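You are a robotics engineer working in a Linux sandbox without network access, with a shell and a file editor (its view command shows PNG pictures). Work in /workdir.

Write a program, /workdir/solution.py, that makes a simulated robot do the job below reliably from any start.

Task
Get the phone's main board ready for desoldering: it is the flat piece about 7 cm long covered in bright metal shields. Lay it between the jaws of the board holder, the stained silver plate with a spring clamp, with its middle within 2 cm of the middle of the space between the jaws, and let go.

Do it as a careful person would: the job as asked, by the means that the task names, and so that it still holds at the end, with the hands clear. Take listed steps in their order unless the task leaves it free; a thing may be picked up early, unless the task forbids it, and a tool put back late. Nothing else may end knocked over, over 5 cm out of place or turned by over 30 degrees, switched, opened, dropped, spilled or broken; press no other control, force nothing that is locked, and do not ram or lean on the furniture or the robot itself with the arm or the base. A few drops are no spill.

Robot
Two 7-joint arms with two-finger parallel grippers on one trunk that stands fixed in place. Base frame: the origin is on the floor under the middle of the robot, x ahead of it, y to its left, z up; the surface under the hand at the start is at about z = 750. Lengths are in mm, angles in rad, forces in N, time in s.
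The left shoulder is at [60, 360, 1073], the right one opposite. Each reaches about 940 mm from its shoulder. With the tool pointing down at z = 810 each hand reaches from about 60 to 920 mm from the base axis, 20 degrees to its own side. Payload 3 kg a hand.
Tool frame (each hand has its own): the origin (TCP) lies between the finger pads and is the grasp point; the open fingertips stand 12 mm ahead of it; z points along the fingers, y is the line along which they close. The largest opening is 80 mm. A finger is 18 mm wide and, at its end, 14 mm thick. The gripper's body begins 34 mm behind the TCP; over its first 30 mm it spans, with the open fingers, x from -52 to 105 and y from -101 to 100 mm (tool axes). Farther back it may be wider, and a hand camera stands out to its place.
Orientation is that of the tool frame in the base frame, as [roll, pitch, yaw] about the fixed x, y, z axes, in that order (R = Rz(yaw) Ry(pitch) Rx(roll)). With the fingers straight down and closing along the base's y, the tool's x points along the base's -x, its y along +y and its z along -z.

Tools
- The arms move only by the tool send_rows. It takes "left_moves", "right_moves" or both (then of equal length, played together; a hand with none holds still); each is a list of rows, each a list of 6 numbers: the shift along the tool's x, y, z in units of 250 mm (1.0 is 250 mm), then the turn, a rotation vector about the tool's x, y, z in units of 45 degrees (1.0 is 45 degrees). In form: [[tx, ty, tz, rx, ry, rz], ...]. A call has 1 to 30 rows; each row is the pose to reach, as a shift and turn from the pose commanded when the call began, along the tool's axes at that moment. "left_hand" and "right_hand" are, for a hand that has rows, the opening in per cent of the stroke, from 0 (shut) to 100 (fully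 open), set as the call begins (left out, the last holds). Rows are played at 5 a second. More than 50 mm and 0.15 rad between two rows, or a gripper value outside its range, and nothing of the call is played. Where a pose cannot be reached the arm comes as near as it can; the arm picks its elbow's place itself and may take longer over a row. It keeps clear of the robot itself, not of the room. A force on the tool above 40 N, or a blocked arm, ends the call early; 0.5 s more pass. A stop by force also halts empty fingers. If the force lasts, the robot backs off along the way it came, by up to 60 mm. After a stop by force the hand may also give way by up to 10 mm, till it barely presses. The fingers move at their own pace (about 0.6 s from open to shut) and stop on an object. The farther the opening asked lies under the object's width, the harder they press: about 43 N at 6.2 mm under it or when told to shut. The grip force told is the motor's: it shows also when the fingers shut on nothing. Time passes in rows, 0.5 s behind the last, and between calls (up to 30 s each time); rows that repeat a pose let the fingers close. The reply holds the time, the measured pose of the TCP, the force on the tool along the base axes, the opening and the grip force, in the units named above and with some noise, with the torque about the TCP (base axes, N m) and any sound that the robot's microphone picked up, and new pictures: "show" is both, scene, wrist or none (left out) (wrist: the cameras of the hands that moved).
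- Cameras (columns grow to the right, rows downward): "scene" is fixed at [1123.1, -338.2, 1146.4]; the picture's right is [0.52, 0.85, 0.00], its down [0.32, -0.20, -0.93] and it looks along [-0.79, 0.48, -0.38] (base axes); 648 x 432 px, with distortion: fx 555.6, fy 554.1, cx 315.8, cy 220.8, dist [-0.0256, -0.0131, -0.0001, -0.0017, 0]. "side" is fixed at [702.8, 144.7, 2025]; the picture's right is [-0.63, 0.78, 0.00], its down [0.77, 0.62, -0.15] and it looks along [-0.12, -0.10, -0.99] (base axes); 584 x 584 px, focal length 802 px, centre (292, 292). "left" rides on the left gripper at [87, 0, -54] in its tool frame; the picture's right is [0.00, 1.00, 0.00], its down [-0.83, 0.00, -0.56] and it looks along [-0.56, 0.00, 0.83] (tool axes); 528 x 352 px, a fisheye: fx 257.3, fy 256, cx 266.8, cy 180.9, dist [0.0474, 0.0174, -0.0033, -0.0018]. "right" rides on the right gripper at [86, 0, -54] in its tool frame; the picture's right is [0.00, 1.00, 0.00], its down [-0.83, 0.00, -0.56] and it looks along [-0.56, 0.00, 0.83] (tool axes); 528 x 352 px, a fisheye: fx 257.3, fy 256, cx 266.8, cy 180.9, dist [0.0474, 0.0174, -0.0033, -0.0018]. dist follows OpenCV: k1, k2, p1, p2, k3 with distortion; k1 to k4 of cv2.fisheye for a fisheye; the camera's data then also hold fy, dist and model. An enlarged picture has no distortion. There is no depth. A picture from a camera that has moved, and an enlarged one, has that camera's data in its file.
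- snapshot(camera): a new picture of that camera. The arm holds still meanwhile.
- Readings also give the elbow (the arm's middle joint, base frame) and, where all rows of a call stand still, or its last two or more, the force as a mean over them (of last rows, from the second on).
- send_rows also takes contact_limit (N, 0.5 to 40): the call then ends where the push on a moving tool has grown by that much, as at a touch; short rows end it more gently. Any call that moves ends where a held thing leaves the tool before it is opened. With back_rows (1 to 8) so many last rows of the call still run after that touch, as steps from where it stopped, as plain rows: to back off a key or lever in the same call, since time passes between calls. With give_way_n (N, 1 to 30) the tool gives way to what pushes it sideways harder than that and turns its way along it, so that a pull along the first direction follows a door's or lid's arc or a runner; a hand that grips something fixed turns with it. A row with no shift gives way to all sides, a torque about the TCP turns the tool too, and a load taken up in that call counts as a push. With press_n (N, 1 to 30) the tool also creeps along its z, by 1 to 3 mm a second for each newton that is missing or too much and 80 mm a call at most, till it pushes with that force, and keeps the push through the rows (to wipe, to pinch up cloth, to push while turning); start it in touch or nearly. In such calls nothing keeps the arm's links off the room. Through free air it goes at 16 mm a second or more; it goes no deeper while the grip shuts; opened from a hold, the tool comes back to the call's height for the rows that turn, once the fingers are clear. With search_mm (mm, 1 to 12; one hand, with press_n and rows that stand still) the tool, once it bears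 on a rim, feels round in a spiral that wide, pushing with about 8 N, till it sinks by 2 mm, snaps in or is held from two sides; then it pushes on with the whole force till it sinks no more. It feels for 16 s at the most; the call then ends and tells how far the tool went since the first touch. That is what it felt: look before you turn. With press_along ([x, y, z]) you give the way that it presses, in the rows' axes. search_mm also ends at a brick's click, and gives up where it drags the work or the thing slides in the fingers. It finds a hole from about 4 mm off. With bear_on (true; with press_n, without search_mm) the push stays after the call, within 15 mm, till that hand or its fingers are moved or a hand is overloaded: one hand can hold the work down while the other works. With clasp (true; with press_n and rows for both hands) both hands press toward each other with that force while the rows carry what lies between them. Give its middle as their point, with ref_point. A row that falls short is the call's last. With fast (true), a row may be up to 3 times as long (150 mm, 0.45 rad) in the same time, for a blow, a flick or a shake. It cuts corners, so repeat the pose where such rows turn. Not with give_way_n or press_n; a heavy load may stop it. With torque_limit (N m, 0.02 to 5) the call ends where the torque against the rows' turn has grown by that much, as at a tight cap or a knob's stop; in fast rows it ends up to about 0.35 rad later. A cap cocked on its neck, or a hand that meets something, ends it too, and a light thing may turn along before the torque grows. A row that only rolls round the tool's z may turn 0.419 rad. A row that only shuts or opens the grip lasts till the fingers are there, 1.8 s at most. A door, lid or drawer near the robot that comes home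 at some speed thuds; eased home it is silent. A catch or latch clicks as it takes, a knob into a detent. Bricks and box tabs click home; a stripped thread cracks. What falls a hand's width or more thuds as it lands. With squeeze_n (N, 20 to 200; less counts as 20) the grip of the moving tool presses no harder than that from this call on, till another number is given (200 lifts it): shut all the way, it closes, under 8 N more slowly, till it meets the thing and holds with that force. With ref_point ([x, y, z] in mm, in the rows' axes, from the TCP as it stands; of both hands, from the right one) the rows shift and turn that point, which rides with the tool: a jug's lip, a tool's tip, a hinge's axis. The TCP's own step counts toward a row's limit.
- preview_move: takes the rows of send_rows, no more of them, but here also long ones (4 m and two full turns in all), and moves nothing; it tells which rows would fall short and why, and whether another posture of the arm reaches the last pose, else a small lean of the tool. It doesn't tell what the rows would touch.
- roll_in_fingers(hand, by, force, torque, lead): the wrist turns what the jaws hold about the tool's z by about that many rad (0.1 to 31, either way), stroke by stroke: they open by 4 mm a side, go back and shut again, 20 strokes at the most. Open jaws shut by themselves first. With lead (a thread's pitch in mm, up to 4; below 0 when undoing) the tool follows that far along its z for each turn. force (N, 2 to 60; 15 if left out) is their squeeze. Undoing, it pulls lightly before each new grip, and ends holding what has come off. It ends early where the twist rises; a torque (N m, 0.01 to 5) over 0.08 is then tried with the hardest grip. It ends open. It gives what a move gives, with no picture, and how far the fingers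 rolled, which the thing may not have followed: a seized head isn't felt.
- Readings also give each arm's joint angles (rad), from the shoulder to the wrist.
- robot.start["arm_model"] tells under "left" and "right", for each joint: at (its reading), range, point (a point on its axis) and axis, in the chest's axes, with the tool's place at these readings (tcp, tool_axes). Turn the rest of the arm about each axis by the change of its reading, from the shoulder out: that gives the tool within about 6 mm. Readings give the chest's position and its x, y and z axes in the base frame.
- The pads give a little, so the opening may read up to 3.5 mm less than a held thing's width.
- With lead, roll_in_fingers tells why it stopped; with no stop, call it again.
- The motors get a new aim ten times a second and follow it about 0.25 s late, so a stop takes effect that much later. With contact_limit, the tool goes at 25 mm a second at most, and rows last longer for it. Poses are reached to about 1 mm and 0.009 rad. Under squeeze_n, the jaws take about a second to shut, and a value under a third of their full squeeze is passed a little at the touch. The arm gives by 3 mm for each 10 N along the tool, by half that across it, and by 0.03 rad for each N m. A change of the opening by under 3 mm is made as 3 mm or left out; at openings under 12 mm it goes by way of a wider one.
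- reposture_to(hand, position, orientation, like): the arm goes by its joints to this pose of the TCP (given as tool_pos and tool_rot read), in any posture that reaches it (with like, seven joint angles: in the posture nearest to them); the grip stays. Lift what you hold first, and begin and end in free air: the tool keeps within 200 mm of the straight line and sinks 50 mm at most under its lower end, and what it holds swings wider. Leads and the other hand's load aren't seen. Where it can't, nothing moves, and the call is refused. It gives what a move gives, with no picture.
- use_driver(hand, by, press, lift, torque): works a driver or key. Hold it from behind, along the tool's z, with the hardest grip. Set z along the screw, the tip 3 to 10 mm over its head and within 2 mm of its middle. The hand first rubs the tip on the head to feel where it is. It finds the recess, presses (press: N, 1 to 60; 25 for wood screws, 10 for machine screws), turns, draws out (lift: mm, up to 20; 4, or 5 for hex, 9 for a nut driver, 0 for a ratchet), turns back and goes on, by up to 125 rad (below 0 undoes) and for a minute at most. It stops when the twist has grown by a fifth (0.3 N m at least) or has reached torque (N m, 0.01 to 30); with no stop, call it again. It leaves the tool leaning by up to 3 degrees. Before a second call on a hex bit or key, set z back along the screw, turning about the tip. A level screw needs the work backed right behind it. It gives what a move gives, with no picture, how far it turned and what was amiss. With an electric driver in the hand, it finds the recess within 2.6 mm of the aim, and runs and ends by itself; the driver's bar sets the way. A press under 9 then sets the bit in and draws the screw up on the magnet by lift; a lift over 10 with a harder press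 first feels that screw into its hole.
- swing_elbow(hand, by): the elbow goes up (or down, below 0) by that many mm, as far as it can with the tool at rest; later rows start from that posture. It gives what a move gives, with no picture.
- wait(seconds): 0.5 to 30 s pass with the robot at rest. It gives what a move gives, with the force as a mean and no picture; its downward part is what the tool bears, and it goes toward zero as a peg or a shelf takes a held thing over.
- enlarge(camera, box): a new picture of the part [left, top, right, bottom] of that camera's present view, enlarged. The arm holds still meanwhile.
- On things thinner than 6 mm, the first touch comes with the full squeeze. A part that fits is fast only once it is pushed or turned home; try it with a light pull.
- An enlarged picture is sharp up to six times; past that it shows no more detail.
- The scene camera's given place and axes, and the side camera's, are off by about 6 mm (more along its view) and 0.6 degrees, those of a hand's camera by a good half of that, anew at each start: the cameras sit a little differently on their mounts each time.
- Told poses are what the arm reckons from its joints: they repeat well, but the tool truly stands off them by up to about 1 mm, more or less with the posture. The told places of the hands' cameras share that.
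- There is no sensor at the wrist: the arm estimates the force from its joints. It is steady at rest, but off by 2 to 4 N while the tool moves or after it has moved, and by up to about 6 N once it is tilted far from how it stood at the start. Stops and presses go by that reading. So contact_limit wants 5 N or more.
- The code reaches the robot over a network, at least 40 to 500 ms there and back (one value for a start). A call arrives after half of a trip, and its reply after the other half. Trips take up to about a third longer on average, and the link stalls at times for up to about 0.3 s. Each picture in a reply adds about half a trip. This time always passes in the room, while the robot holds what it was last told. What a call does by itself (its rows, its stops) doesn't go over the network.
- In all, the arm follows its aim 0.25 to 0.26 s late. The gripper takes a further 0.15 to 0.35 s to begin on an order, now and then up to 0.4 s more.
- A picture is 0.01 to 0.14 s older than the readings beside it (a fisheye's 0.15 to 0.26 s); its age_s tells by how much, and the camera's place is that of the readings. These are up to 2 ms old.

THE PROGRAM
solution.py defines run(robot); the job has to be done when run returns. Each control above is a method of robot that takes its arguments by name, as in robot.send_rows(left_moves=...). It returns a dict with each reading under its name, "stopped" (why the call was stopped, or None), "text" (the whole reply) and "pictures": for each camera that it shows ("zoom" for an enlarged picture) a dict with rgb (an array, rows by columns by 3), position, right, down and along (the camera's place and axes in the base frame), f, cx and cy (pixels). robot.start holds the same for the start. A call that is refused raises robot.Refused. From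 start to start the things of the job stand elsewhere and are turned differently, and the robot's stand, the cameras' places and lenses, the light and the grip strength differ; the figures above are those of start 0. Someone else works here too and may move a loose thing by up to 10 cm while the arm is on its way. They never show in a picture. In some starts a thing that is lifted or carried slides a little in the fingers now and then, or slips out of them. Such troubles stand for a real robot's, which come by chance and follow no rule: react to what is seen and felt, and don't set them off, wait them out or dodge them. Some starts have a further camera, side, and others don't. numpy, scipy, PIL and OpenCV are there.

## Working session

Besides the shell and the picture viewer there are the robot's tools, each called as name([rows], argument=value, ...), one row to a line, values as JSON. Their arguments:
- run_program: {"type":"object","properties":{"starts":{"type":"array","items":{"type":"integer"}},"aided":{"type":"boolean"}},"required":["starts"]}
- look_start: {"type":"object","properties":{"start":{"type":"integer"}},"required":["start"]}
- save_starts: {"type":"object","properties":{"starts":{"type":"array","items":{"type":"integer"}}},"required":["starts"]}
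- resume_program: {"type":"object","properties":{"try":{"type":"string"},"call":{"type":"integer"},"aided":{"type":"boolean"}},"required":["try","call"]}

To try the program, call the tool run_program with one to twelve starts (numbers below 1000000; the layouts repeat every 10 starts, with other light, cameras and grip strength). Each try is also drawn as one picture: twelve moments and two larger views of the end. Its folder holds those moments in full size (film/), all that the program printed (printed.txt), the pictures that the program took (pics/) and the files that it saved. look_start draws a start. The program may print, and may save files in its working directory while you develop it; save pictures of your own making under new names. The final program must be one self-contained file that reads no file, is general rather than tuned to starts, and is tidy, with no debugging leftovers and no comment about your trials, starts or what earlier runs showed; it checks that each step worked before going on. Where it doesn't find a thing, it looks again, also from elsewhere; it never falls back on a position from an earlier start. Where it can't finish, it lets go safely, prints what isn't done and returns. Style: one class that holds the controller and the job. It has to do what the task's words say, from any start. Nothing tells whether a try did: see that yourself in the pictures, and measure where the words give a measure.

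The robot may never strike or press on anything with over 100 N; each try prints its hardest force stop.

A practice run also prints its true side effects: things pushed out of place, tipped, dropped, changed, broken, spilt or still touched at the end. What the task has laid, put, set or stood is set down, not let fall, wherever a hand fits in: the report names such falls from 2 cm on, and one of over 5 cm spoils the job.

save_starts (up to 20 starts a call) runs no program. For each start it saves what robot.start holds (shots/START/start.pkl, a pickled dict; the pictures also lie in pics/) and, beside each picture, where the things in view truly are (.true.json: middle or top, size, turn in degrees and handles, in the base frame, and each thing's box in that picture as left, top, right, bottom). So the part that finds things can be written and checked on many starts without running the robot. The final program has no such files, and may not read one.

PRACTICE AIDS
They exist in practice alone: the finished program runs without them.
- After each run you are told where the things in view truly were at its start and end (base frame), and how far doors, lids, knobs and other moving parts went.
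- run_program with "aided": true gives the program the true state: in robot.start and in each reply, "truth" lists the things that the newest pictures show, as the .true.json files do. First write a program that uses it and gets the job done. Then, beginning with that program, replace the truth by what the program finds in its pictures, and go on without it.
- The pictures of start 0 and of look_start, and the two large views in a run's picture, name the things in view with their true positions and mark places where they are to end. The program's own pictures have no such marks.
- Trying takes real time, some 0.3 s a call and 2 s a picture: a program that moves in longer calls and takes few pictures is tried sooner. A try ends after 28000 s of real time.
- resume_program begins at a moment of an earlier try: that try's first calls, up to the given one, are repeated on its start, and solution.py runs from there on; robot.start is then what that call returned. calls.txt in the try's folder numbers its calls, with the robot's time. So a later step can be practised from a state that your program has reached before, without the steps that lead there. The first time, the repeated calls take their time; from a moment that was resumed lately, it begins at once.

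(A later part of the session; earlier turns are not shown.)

View /workdir/view/b.png

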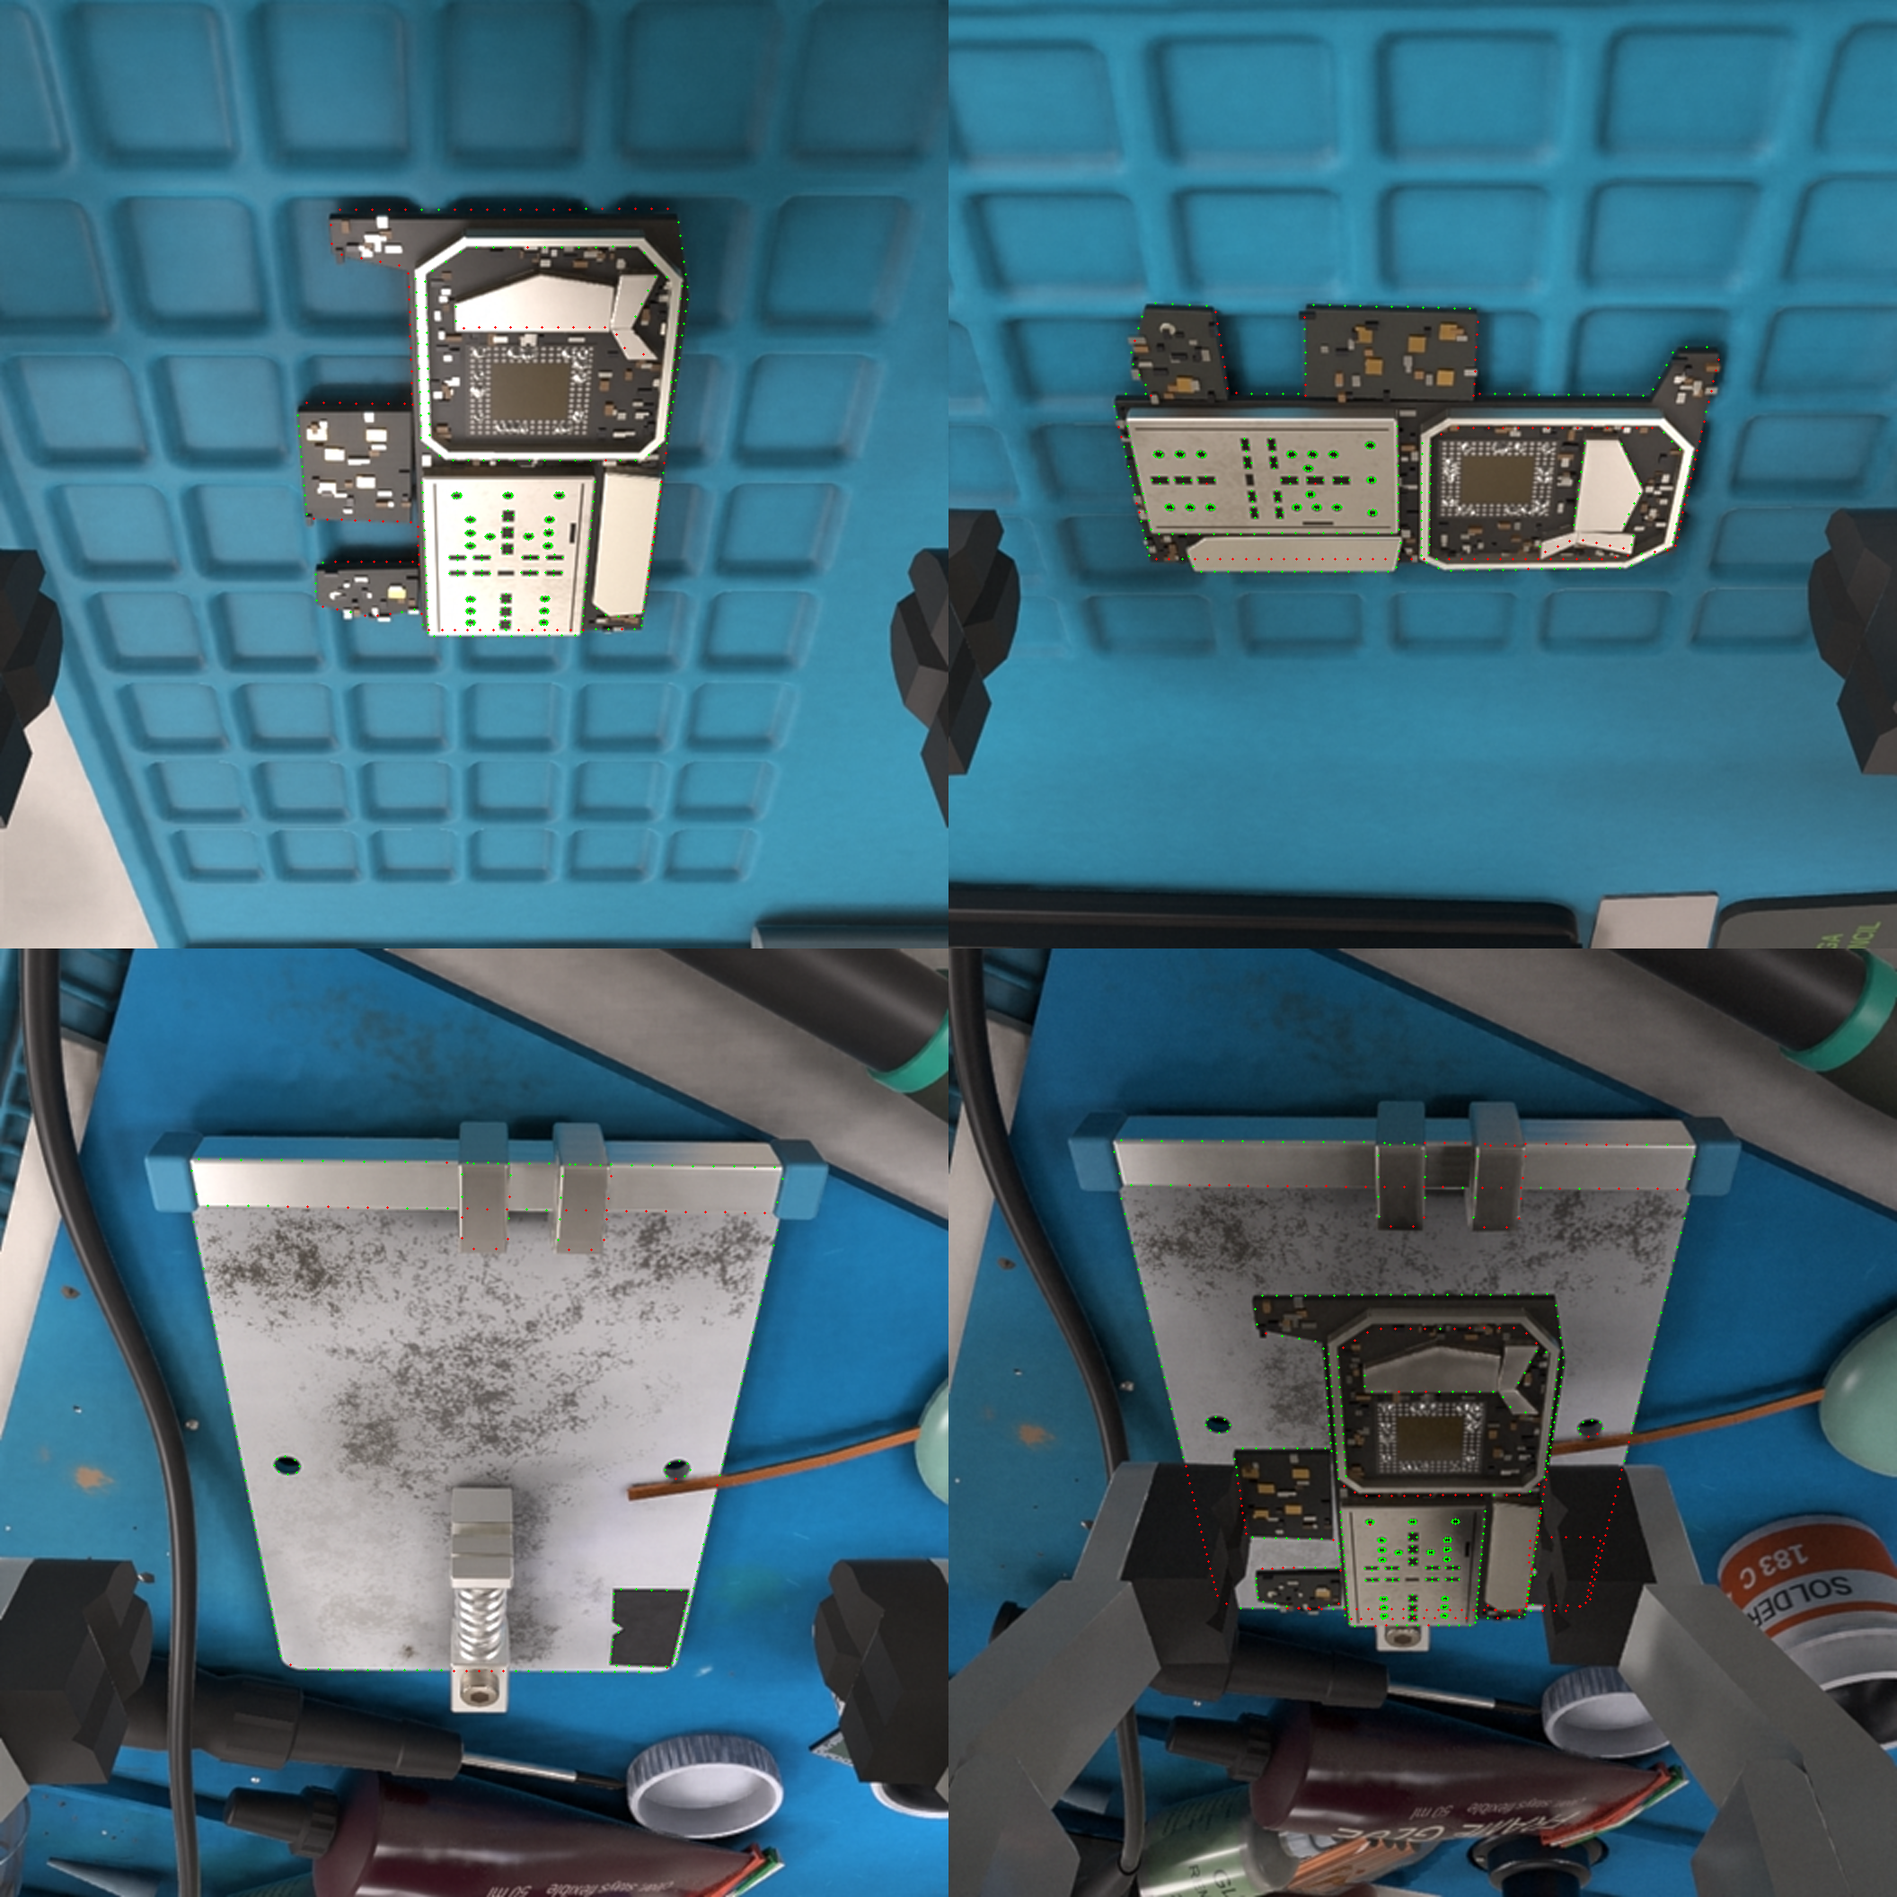

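```bash
cd /workdir && ls && cat src/a_head.py src/b_geo.py src/c_models.py src/d_vision.py
```

```text
Q.pkl
ba.py
bm.py
body.py
hm.py
lib.py
pics
runs
shots
solution.py
src
start0
t1.py
t2.py
tools.py
view
vt.py
"""Seat a phone's main board between the jaws of a spring board holder.

Lengths are in mm, angles in rad. A pose is a 4 x 4 matrix. Board and holder are
found by fitting drawings of them to the pictures of the hand cameras.
"""
import cv2
import numpy as np
from scipy.optimize import least_squares
from scipy.spatial.transform import Rotation


# ---------------------------------------------------------------- geometry

def pose_of(x=0.0, y=0.0, z=0.0, yaw=0.0, pitch=0.0, roll=0.0):
    pose = np.eye(4)
    pose[:3, :3] = Rotation.from_euler("xyz", [roll, pitch, yaw]).as_matrix()
    pose[:3, 3] = x, y, z
    return pose


def apply(pose, points):
    return np.asarray(points, float) @ pose[:3, :3].T + pose[:3, 3]


def shifted(pose, by):
    """The pose moved along the base axes."""
    return pose_of(*by) @ pose


def between(a, b):
    """Pose b in the axes of pose a."""
    return np.linalg.inv(a) @ b


def yaw_of(pose):
    return float(np.arctan2(pose[1, 0], pose[0, 0]))


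def tilt_of(pose):
    return float(np.arccos(min(1.0, abs(pose[2, 2]))))


def wrap(angle):
    return (angle + np.pi) % (2 * np.pi) - np.pi


def project(picture, points):
    """Pixel positions of base-frame points."""
    ray = np.asarray(points, float) - picture["position"]
    x, y, z = (ray @ np.asarray(picture[axis]) for axis in ("right", "down", "along"))
    k = picture.get("dist")
    if picture.get("model") == "fisheye":
        radius = np.hypot(x, y) + 1e-9
        angle = np.arctan2(radius, z)
        scale = angle * np.polyval([*k[3::-1], 1], angle ** 2) / radius
    else:
        scale = 1 / np.maximum(z, 1e-3)
        if k is not None:
            scale = scale * np.polyval([k[1], k[0], 1], np.minimum((x * x + y * y) * scale ** 2, 1.5))
    return np.stack([picture["cx"] + picture["f"] * x * scale,
                     picture["cy"] + picture.get("fy", picture["f"]) * y * scale], -1)


def in_view(picture, pixels):
    rows, columns = picture["rgb"].shape[:2]
    return np.all((pixels > 1) & (pixels < (columns - 2, rows - 2)), -1)


def sample(image, pixels):
    pixels = np.clip(pixels, -9, 9999).astype(np.float32)
    return cv2.remap(image, pixels[..., 0], pixels[..., 1], cv2.INTER_LINEAR, borderMode=cv2.BORDER_REPLICATE)


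# ---------------------------------------------------------------- drawings

RED, BLUE = 0, 2


def box(x, y, length, width):
    return [(x + i * length / 2, y + j * width / 2) for i, j in ((-1, -1), (1, -1), (1, 1), (-1, 1))]


def disc(x, y, radius):
    return [(x + radius * np.cos(a), y + radius * np.sin(a)) for a in np.arange(0.5, 8) * np.pi / 4]


def face(outline, z, red, blue, contrast, reach, channel=RED, wall=0.0):
    """A flat face of a thing, its outline anticlockwise.

    red and blue are its tones. contrast is 1 or -1 where it is brighter or darker than its
    surroundings in the given channel, 0 where it may be either. reach is how far off its
    edges can be told from their neighbours (0: they are not used). wall is its side's height.
    """
    return dict(outline=np.array(outline, float), z=z, tones=(red, blue), contrast=contrast,
                reach=reach, channel=channel, wall=wall)


def drawing(faces, rim_red, rim_blue, plane, spacing):
    """A thing's faces with points along their edges; rim_* are the tones around it (None: any)."""
    edges = []
    for f in faces:
        if not f["reach"]:
            continue
        for a, b in zip(f["outline"], np.roll(f["outline"], -1, 0)):
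            length = np.linalg.norm(b - a)
            count = max(1, int(length / spacing))
            normal = (b - a)[::-1] * (1, -1) / length
            edges += [(*(a + (b - a) * (i + 0.5) / count), f["z"], *normal, 0,
                       f["contrast"], f["reach"], f["channel"], f["wall"]) for i in range(count)]
    edges = np.array(edges)
    return dict(faces=faces, rim=(rim_red, rim_blue), plane=plane, points=edges[:, :3], normals=edges[:, 3:6],
                contrast=edges[:, 6], reach=edges[:, 7], channel=edges[:, 8].astype(int), wall=edges[:, 9])


# The board: origin in the middle of its underside, x along it, the tabs toward -y.
BOARD_OUTLINE = [(-30.9, -13.9), (-26.7, -14), (-25, -7), (-6.4, -7.2), (-6.5, -19.1), (10.3, -19.6), (11, -7.2),
                 (19.1, -7.3), (19.2, -19.4), (25.8, -19.8), (28.2, -13.3), (26.6, -7.3), (30.9, -7.2),
                 (30.9, 19.6), (-21.8, 19.7), (-30.9, 17.8)]
SHIELD_HOLES = (
    [disc(4.3, y, 0.5) for y in (-2.7, 2.8, 8.3)] + [disc(11, y, 0.5) for y in (0.9, 5.2)]
    + [disc(x, y, 0.5) for x in (8.2, 10.4, 12.6, 22.1, 24.35, 26.6) for y in (-1.3, 7.4)]
    + [box(x, 2.8, 1.75, 1.15) for x in (7.55, 10.35, 13.1, 22.05, 24.55, 27.05)]
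    + [box(x, y, 0.75, 1.85) for x in (14.6, 17.35) for y in (-2.75, 0, 5.5, 8.25)])
BOARD = drawing([
    face(BOARD_OUTLINE, 1, 0.2, 0.15, -1, 5, BLUE, wall=1),
    face([(-29.7, -1.8), (-26, -6.2), (-3.7, -6.3), (-1.1, -3.8), (-1.1, 16.9), (-3.8, 18.9), (-25, 18.5),
          (-29.7, 14.5)], 3, 0.9, 0.9, 1, 2, wall=2),
    face([(-28.8, -1.4), (-25.6, -5.3), (-4.1, -5.4), (-2, -3.4), (-2, 16.4), (-4.1, 18), (-24.6, 17.6),
          (-28.8, 14.1)], 3, 0.25, 0.2, -1, 2, wall=-2),
    face([(-25.4, 5.5), (-21.9, -2.6), (-18.4, -2.6), (-18.4, 12.6), (-14.9, 14.4), (-14.9, 17.3), (-18.9, 14.4),
          (-25.4, 16.4), (-25.4, 12.9), (-23.9, 12.5)], 2, 0.9, 0.9, 1, 3, wall=1),
    face(box(-9.3, 4.9, 12.4, 12.4), 1, 0.55, 0.5, 1, 0),
    face(box(-9.3, 4.9, 8, 8), 1, 0.35, 0.15, -1, 0),
    face([(1.1, 13), (23.4, 13), (25.7, 15.2), (25.2, 19.1), (1.9, 19.1)], 3, 0.9, 0.9, 1, 3, wall=2),
    face(box(15.33, 2.8, 27.75, 18.4), 3, 0.9, 0.9, 1, 3, wall=2),
    *(face(hole, 3, 0.2, 0.2, -1, 1) for hole in SHIELD_HOLES),
], None, 0.65, plane=2.5, spacing=1.5)

# The holder: origin on its plate midway between the jaws, x toward the sprung jaw.
HOLDER = drawing([
    face([(-28, -40.3), (76, -40.3), (79.5, -37), (79.5, 37), (76, 40.3), (-28, 40.3)], 0, 0.8, 0.8, 1, 6, wall=3),
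    face(box(-31, 0, 6, 80.6), 0, 0.7, 0.7, 1, 0),
    *(face(disc(x, y, r), 0, 0.6, 0.58, -1, 0) for x, y, r in ((3, -3, 17), (-21, 28, 9), (-21, -27, 9))),
    face(box(-36.45, 0, 6.5, 73.6), 6.7, 0.8, 0.8, 0, 2),
    *(face(box(-36.35, y, 11.7, 5.7), 11.9, 0.7, 0.7, 0, 1) for y in (-0.25, 11.65)),
    *(face(disc(20.4, y, 2.3), 0, 0.15, 0.3, -1, 4) for y in (-32.9, 32.9)),
    face([(52.5, 25.3), (62.5, 26), (64.8, 28.5), (67, 26.5), (77.1, 26.9), (77.5, 39.6), (52.4, 39.5)],
         0, 0.2, 0.2, -1, 6),
], 0.15, None, plane=0, spacing=2.5)


# ---------------------------------------------------------------- finding a drawing in a picture

def template(model, yaw, resolution):
    """For each of the red and blue channels: the drawing seen from above, and its mask."""
    fine, rim = 4, 5
    half = int(max(np.abs(f["outline"]).max() for f in model["faces"]) * 1.2 / resolution + rim)
    size = (2 * half + 1) * fine
    turn = pose_of(yaw=yaw)[:2, :2]
    tones, inside = np.zeros((size, size, 2), np.float32), np.zeros((size, size), np.uint8)
    for f in model["faces"]:
        corners = np.round((f["outline"] @ turn.T * fine / resolution + (size - 1) / 2) * 8).astype(np.int32)
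        cv2.fillPoly(tones, [corners], f["tones"], shift=3)
        cv2.fillPoly(inside, [corners], 1, shift=3)
    around = cv2.distanceTransform(1 - inside, cv2.DIST_L2, 3) < rim * fine / resolution
    layers = []
    for i, rim_tone in enumerate(model["rim"]):
        tone = np.where(inside, tones[..., i], 0.4 if rim_tone is None else rim_tone)
        mask = inside if rim_tone is None else around
        tone, mask = (cv2.resize(a.astype(np.float32), (2 * half + 1,) * 2, interpolation=cv2.INTER_AREA)
                      for a in (tone, mask))
        layers.append((cv2.GaussianBlur(tone, (0, 0), 0.7), mask))
    return layers


def search(model, picture, plane, extent, yaws, resolution, count):
    """The most likely poses of a thing lying in a plane, within extent (x, y) of the plane's origin."""
    templates = [template(model, yaw, resolution) for yaw in yaws]
    half = templates[0][0][0].shape[0] // 2
    xs, ys = (np.arange(-(int(e / resolution) + half), int(e / resolution) + half + 1) * resolution for e in extent)
    fine = np.meshgrid(*((v[:, None] + np.array([-0.25, 0.25]) * resolution).ravel() for v in (xs, ys)))
    pixels = project(picture, apply(plane, np.dstack([*fine, np.full_like(fine[0], model["plane"])])))
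    view = np.dstack([sample(picture["rgb"], pixels) / 255, in_view(picture, pixels)]).astype(np.float32)
    view = cv2.GaussianBlur(cv2.resize(view, (len(xs), len(ys)), interpolation=cv2.INTER_AREA), (0, 0), 0.7)
    channels = [np.ascontiguousarray(view[..., c]) for c in (RED, BLUE)]
    scores = []
    for layers in templates:
        score = 0
        for image, (tone, mask) in zip(channels, layers):
            weight = mask / mask.sum()
            tone = tone - (tone * weight).sum()
            mean, square, product = (cv2.matchTemplate(a, b, cv2.TM_CCORR) for a, b in
                                     ((image, weight), (image * image, weight), (image, tone * weight)))
            score = score + product / np.sqrt((np.abs(square - mean ** 2) + 4e-4) * (tone ** 2 * weight).sum()) / 2
        scores.append(score * view[half:-half, half:-half, 3])
    scores = np.array(scores)
    grid_x, grid_y = np.meshgrid(xs[half:-half], ys[half:-half])
    poses = []
    for _ in range(count):
        turn, row, column = np.unravel_index(scores.argmax(), scores.shape)
        x, y = grid_x[row, column], grid_y[row, column]
        poses.append((float(scores[turn, row, column]), plane @ pose_of(x, y, yaw=yaws[turn])))
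        near = np.hypot(grid_x - x, grid_y - y) < 20
        scores[(np.abs(wrap(np.asarray(yaws) - yaws[turn])) < 0.8)[:, None, None] & near] = -1
    return poses


def find_edges(model, picture, image, pose, reach):
    """Looks up to reach mm across each of the drawing's visible edges for that edge in the picture.

    Returns the edge points (the thing's axes), where they were seen (pixels), the picture's
    directions across them, their misses (mm) and how clear each is (0 to 1).
    """
    points, normals = model["points"].copy(), model["normals"]
    eye = apply(np.linalg.inv(pose), picture["position"]) - points
    wall_shows = model["wall"] * (eye * normals).sum(1) / np.abs(eye[:, 2])
    dark_wall = (wall_shows > 0) & (model["wall"] > 0) & (model["contrast"] < 0)
    points[dark_wall, 2] -= model["wall"][dark_wall]
    used = (model["reach"] >= reach) & (dark_wall | (wall_shows < 0.25))
    used &= in_view(picture, project(picture, apply(pose, points)))
    points, normals, contrast, channel = points[used], normals[used], model["contrast"][used], model["channel"][used]
    if len(points) < 20:
        return None
    along = np.cross([0, 0, 1], normals)
    steps = np.linspace(-reach, reach, 25)
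    profile = 0
    for side in (-0.15, 0, 0.15):
        line = (points + side * min(reach, 2) * along)[:, None] + steps[:, None] * normals[:, None]
        profile = profile + sample(image, project(picture, apply(pose, line)))[np.arange(len(points)), :, channel] / 3
    fall = profile[:, :-4] + profile[:, 1:-3] - profile[:, 3:-1] - profile[:, 4:]
    fall = np.where(contrast[:, None] == 0, np.abs(fall), fall * contrast[:, None]) / 2
    fall /= profile.mean(1, keepdims=True) + 20
    steps = steps[2:-2]
    best = (fall * np.exp(-0.5 * (steps / reach) ** 2))[:, 1:-1].argmax(1) + 1
    before, peak, after = (fall[np.arange(len(best)), best + i] for i in (-1, 0, 1))
    miss = steps[best] + (steps[1] - steps[0]) * np.clip((after - before) / (4 * peak - 2 * (before + after) + 1e-6), -1, 1)
    clear = np.clip(peak / 0.12 - 0.25, 0, 1) * (peak >= np.maximum(before, after) * 0.97)
    seen = project(picture, apply(pose, points + miss[:, None] * normals))
    tangent = project(picture, apply(pose, points + miss[:, None] * normals + along)) - seen
    across = tangent[:, ::-1] * (1, -1) / np.linalg.norm(tangent, axis=1, keepdims=True)
    return points, seen, across, miss, clear


def fit(model, picture, guess, slack_z, slack_tilt):
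    """Refines a pose on the thing's edges; height and tilt are held to the guess with the given slack.

    Returns the share of the edges that were found in place, and the pose.
    """
    image = picture["rgb"].astype(np.float32)
    pixel = np.linalg.norm(guess[:3, 3] - picture["position"]) / picture["f"]
    slack = np.array([20, 20, slack_z, 0.3, slack_tilt, slack_tilt])
    change = np.zeros(6)
    finest = max(0.7, 3 * pixel)
    for reach in np.maximum([4, 3, 2, 2, 1, 1, 0.7, 0.7], finest):
        edges = find_edges(model, picture, cv2.GaussianBlur(image, (0, 0), max(0.6, reach / pixel / 8)),
                           guess @ pose_of(*change), reach)
        if edges is None:
            return 0.0, guess
        points, seen, across, miss, clear = edges

        def errors(c):
            off = ((project(picture, apply(guess @ pose_of(*c), points)) - seen) * across).sum(1) * pixel / (reach / 7)
            return np.r_[clear * off / (1 + off * off) ** 0.25, c / slack]

        change = least_squares(errors, change, loss="soft_l1", x_scale=[1, 1, 1, .02, .02, .02], max_nfev=12).x
    return float(np.mean(clear * (np.abs(miss) < finest / 2.5))), guess @ pose_of(*change)
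```

```bash
cd /workdir && cat lib.py && echo ------- && cat body.py && echo ------- && cat tools.py && echo ------ && cat vt.py && echo ----- && cat t2.py && ls runs view
```

```text
import numpy as np, cv2, pickle
from scipy.spatial.transform import Rotation as Rot

def down(yaw, tilt=0.0):
    """Tool pointing down; yaw 0 is the start orientation."""
    return Rot.from_euler('z', yaw).as_matrix() @ np.diag([-1., 1., -1.]) @ Rot.from_euler('y', tilt).as_matrix()

class Ctl:
    def __init__(s, robot):
        s.r = robot; s.last = robot.start
        s.cmd = {h: s.pose(h) for h in ('left', 'right')}
    def pose(s, h):
        return np.array(s.last[h+'_tool_pos'], float), Rot.from_euler('xyz', s.last[h+'_tool_rot']).as_matrix()
    def rows(s, h, p, R, step=40, astep=0.12):
        p0, R0 = s.cmd[h]
        d = R0.T @ (np.array(p, float) - p0); rv = Rot.from_matrix(R0.T @ R).as_rotvec()
        n = int(max(1, np.ceil(np.linalg.norm(d)/step), np.ceil(np.linalg.norm(rv)/astep)))
        return [list(np.r_[d/250, rv/(np.pi/4)]*(i+1)/n) for i in range(n)]
    def move(s, h, p, R=None, step=40, hold=1, **kw):
        if R is None: R = s.cmd[h][1]
        rows = s.rows(h, p, R, step)
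        rows += [rows[-1]]*hold
        s.last = s.r.send_rows(**{h+'_moves': rows[:30]}, **kw)
        s.cmd[h] = (np.array(p, float), R) if not s.last['stopped'] else s.pose(h)
        print('move', h, np.round(p,1), '->', s.last[h+'_tool_pos'], s.last[h+'_tool_rot'], 'F', s.last[h+'_wrist_force'], 'w', s.last[h+'_grip_width'], s.last['stopped'])
        return s.last
def truth(rep, name):
    t = rep['truth']
    if isinstance(t, dict): t = t.get('things', t)
    for x in t:
        if x['name'] == name: return x

def project(pic, P):
    """Pixel (u, v) of base-frame points P (..., 3)."""
    d = np.asarray(P, float) - np.asarray(pic['position'])
    x, y, z = d @ np.asarray(pic['right']), d @ np.asarray(pic['down']), d @ np.asarray(pic['along'])
    k = pic.get('dist')
    if pic.get('model') == 'fisheye':
        r = np.hypot(x, y) + 1e-9
        t = np.arctan2(r, z); t2 = t*t
        s = t*(1 + t2*(k[0] + t2*(k[1] + t2*(k[2] + t2*k[3]))))/r
        a, b = x*s, y*s
    else:
        z = np.maximum(z, 1e-3)
        a, b = x/z, y/z
        if k is not None:
            r2 = np.minimum(a*a + b*b, 1.5); g = 1 + r2*(k[0] + r2*(k[1] + r2*k[4]))
            a, b = a*g + 2*k[2]*a*b + k[3]*(r2 + 2*a*a), b*g + k[2]*(r2 + 2*b*b) + 2*k[3]*a*b
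    return np.stack([pic['cx'] + pic['f']*a, pic['cy'] + pic.get('fy', pic['f'])*b], -1)

def ortho(pic, c, yaw, z, w, h, res):
    """Top view: columns along direction yaw, rows along direction yaw-90deg."""
    ex = np.array([np.cos(yaw), np.sin(yaw), 0]); ey = np.array([np.sin(yaw), -np.cos(yaw), 0])
    nw, nh = int(round(w/res)), int(round(h/res))
    u = (np.arange(nw) - (nw-1)/2)*res; v = (np.arange(nh) - (nh-1)/2)*res
    P = np.array([c[0], c[1], z]) + u[None,:,None]*ex + v[:,None,None]*ey
    uv = project(pic, P).astype(np.float32)
    return cv2.remap(pic['rgb'], uv[...,0], uv[...,1], cv2.INTER_LINEAR)

def look_at(cam_pos, target, yaw):
    """Tool pose whose hand camera stands at cam_pos; tool z chosen so that it looks at the target."""
    a = np.array(target, float) - cam_pos; a /= np.linalg.norm(a)
    r = np.array([-np.sin(yaw), np.cos(yaw), 0]); r -= a*(r@a); r /= np.linalg.norm(r)
    d = np.cross(a, r)
    C = np.stack([r, d, a], 1)
    T = np.array([[0,1,0],[-.826,0,-.563],[-.563,0,.826]]).T
    R = Rot.from_matrix(C @ T.T).as_matrix()
    return cam_pos - R @ np.array([87,0,-54.]), R
def zoom_on(robot, c, h, P, rad):
    pic = c.last['pictures'][h]
    uv = project(pic, P); d = np.linalg.norm(P - pic['position'])
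    r = rad/d*257
    box = [max(0,uv[0]-r), max(0,uv[1]-r), min(528,uv[0]+r), min(352,uv[1]+r)]
    return robot.enlarge(camera=h, box=[int(b) for b in box])
def park(c):
    c.move('right', [520, -260, 960], down(0))
    p = c.cmd['left'][0]
    c.move('left', [p[0], 90, p[2]])
    c.move('left', [290, 90, 1000])
    c.move('left', [290, 300, 1000])
def short(t): return t and {k:t[k] for k in ('centre','yaw','tilt','now','foot_top_z') if k in t}
def state(c, tag=''): print('  ##', tag, *[short(truth(c.last,n)) for n in ('phone main board','holder jaw','board holder')])
def unit(a): return np.array([np.cos(a), np.sin(a), 0.])
-------
def run(robot):
    c = Ctl(robot)
    g = np.array([543., 215, 0])
    yaw = np.radians(26); ax = unit(yaw); lat = unit(yaw+np.pi/2)
    E = np.array([-28.5, 0, 11.7])
    def go(x, z, tilt, tag, **kw):
        R = down(yaw, np.radians(tilt))
        kw.setdefault('step', 1.5); kw.setdefault('hold', 3)
        c.move('right', g + ax*x - lat*5 + [0,0,z] - R@E, R, show='both', **kw); state(c, tag)
    go(22, 785, 6, 'above', step=5)
    go(22, 774, 6, 'low')
    go(27.5, 774, 6, 'touch')
    go(27.5, 770.5, 6, 'press')
    go(30, 770.5, 6, 'push')
    go(33, 770.5, 6, 'push')
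    go(33, 770.5, 3, 'level')
    go(33, 771, 0, 'level')
    go(31, 771.3, 0, 'back')
    go(31, 771.3, 0, 'open', right_hand=62, hold=5)
    go(31, 810, 0, 'up', step=5)
    zoom_on(robot, c, 'right', g+[0,0,772], 50)
    c.move('right', g + [10, -20, 820], down(np.radians(116), -0.5), show='wrist'); zoom_on(robot, c, 'right', g+[0,0,772], 42); state(c)
-------
import json, numpy as np, cv2
from PIL import Image
def load(path):
    d = json.load(open(path[:-4]+'.json'))
    for k in ('position','right','down','along','dist'):
        if k in d: d[k] = np.array(d[k], float)
    d['rgb'] = np.array(Image.open(path).convert('RGB'))
    return d
def save(im, name): Image.fromarray(im).save('/workdir/view/'+name)
def grid(ims, n):
    h = max(i.shape[0] for i in ims); w = max(i.shape[1] for i in ims)
    M = np.zeros((h*((len(ims)+n-1)//n), w*n, 3), np.uint8)
    for k, im in enumerate(ims):
        if im.ndim == 2: im = np.dstack([im]*3)
        M[k//n*h:k//n*h+im.shape[0], k%n*w:k%n*w+im.shape[1]] = im
    return M
GOAL={0:(543,265),1:(543,165),2:(543,265),3:(543,215),4:(543,215),5:(493,215),6:(543,165),7:(543,215),8:(543,215),9:(543,265)}
BOARD_XY={0:(612,-195),1:(588,-278),2:(607,-195),3:(584,-218),4:(581,-258),5:(543,-255),6:(609,-259),7:(617,-266),8:(616,-245),9:(587,-168)}
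------
import importlib.util, sys, time, glob
from tools import *
exec(''.join(open(f).read() for f in ('src/a_head.py','src/b_geo.py','src/c_models.py','src/d_vision.py')))
def desc(T): 
    r=Rotation.from_matrix(T[:3,:3]).as_euler('xyz',degrees=True)
    return f"[{T[0,3]:.1f} {T[1,3]:.1f} {T[2,3]:.1f}] yaw {r[2]:.1f} p {r[1]:.1f} r {r[0]:.1f}"
def overlay(pic,*pairs,sc=2):
    im=cv2.resize(pic['rgb'],None,fx=sc,fy=sc,interpolation=cv2.INTER_CUBIC)
    for m,T in pairs:
        e=find_edges(m,pic,cv2.GaussianBlur(pic['rgb'].astype(np.float32),(0,0),0.6),T,0.7)
        if e is None: continue
        for uv,mi,cl in zip(project(pic,apply(T,e[0])),e[3],e[4]):
            cv2.circle(im,(int(round((uv[0]+.5)*sc-.5)),int(round((uv[1]+.5)*sc-.5))),1,(0,255,0) if cl>.5 and abs(mi)<.28 else (255,0,0),-1)
    return im
-----
from vt import *
ims=[]
def loc(m,pic,T,ext,yaws,res,sz,st):
    t=time.time()
    s0,P=search(m,pic,T,(ext,ext),np.radians(yaws),res,1)[0]
    q,F=fit(m,pic,P,sz,st)
    print(f'  ncc {s0:.2f} q {q:.2f}',desc(F),f'{time.time()-t:.1f}s'); return F
for n in ('003','005','008','011','016'):
    pic=load(f'runs/003_start1/pics/{n}_zoom.png')
    F=loc(BOARD,pic,pose_of(588,-278,753),8,np.arange(-9,10,3),0.6,4,0.1)
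    if n in('003','011'): ims.append(overlay(pic,(BOARD,F)))
for n in ('009','011','014'):
    pic=load(f'runs/004_start1/pics/{n}_zoom.png')
    F=loc(HOLDER,pic,pose_of(543,165,765,np.radians(26)),10,np.arange(-9,10,3),1.5,4,0.01)
    if n in('009',): ims.append(overlay(pic,(HOLDER,F)))
fs=sorted(glob.glob('runs/006_start3/pics/*zoom.png'))
pic=load(fs[1])
F=loc(BOARD,pic,pose_of(541,213,793.5,np.radians(26)),8,np.arange(-9,10,3),0.6,4,0.1)
H=loc(HOLDER,pic,pose_of(543,215,765,np.radians(26)),10,np.arange(-9,10,3),1.5,4,0.01)
ims.append(overlay(pic,(BOARD,F),(HOLDER,H)))
pic=load(sorted(glob.glob('runs/007_start3/pics/*zoom.png'))[0])
F=loc(BOARD,pic,pose_of(546,210,772,np.radians(26)),8,np.arange(-9,10,3),0.6,4,0.1)
H=loc(HOLDER,pic,pose_of(543,215,765,np.radians(26)),10,np.arange(-9,10,3),1.5,4,0.01)
print(desc(between(H,F)))
for f in sorted(glob.glob('runs/007_start3/pics/*right.png'))[1:-1]:
    pic=load(f); print(f)
    C=np.eye(4); C[:3,:3]=np.stack([pic['right'],pic['down'],pic['along']],1); C[:3,3]=pic['position']
    if 'rel' not in dir():
        p0=load(fs[1]); C0=np.eye(4); C0[:3,:3]=np.stack([p0['right'],p0['down'],p0['along']],1); C0[:3,3]=p0['position']
        rel=between(C0,loc(BOARD,p0,pose_of(541,213,793.5,np.radians(26)),8,np.arange(-9,10,3),0.6,4,0.1))
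    q,F=fit(BOARD,pic,C@rel,2,0.05); q2,H2=fit(HOLDER,pic,H,2,0.01)
    print(f'{q:.2f} {q2:.2f}',desc(between(H2,F)),'|',desc(H2))
save(grid(ims,2)[::1],'b.png')
runs:
002_start0
003_start1
004_start1
005_start3
006_start3
007_start3

view:
b.png
h.png
m_left.png
m_right.png
m_scene.png
m_side.png
ms.png
```

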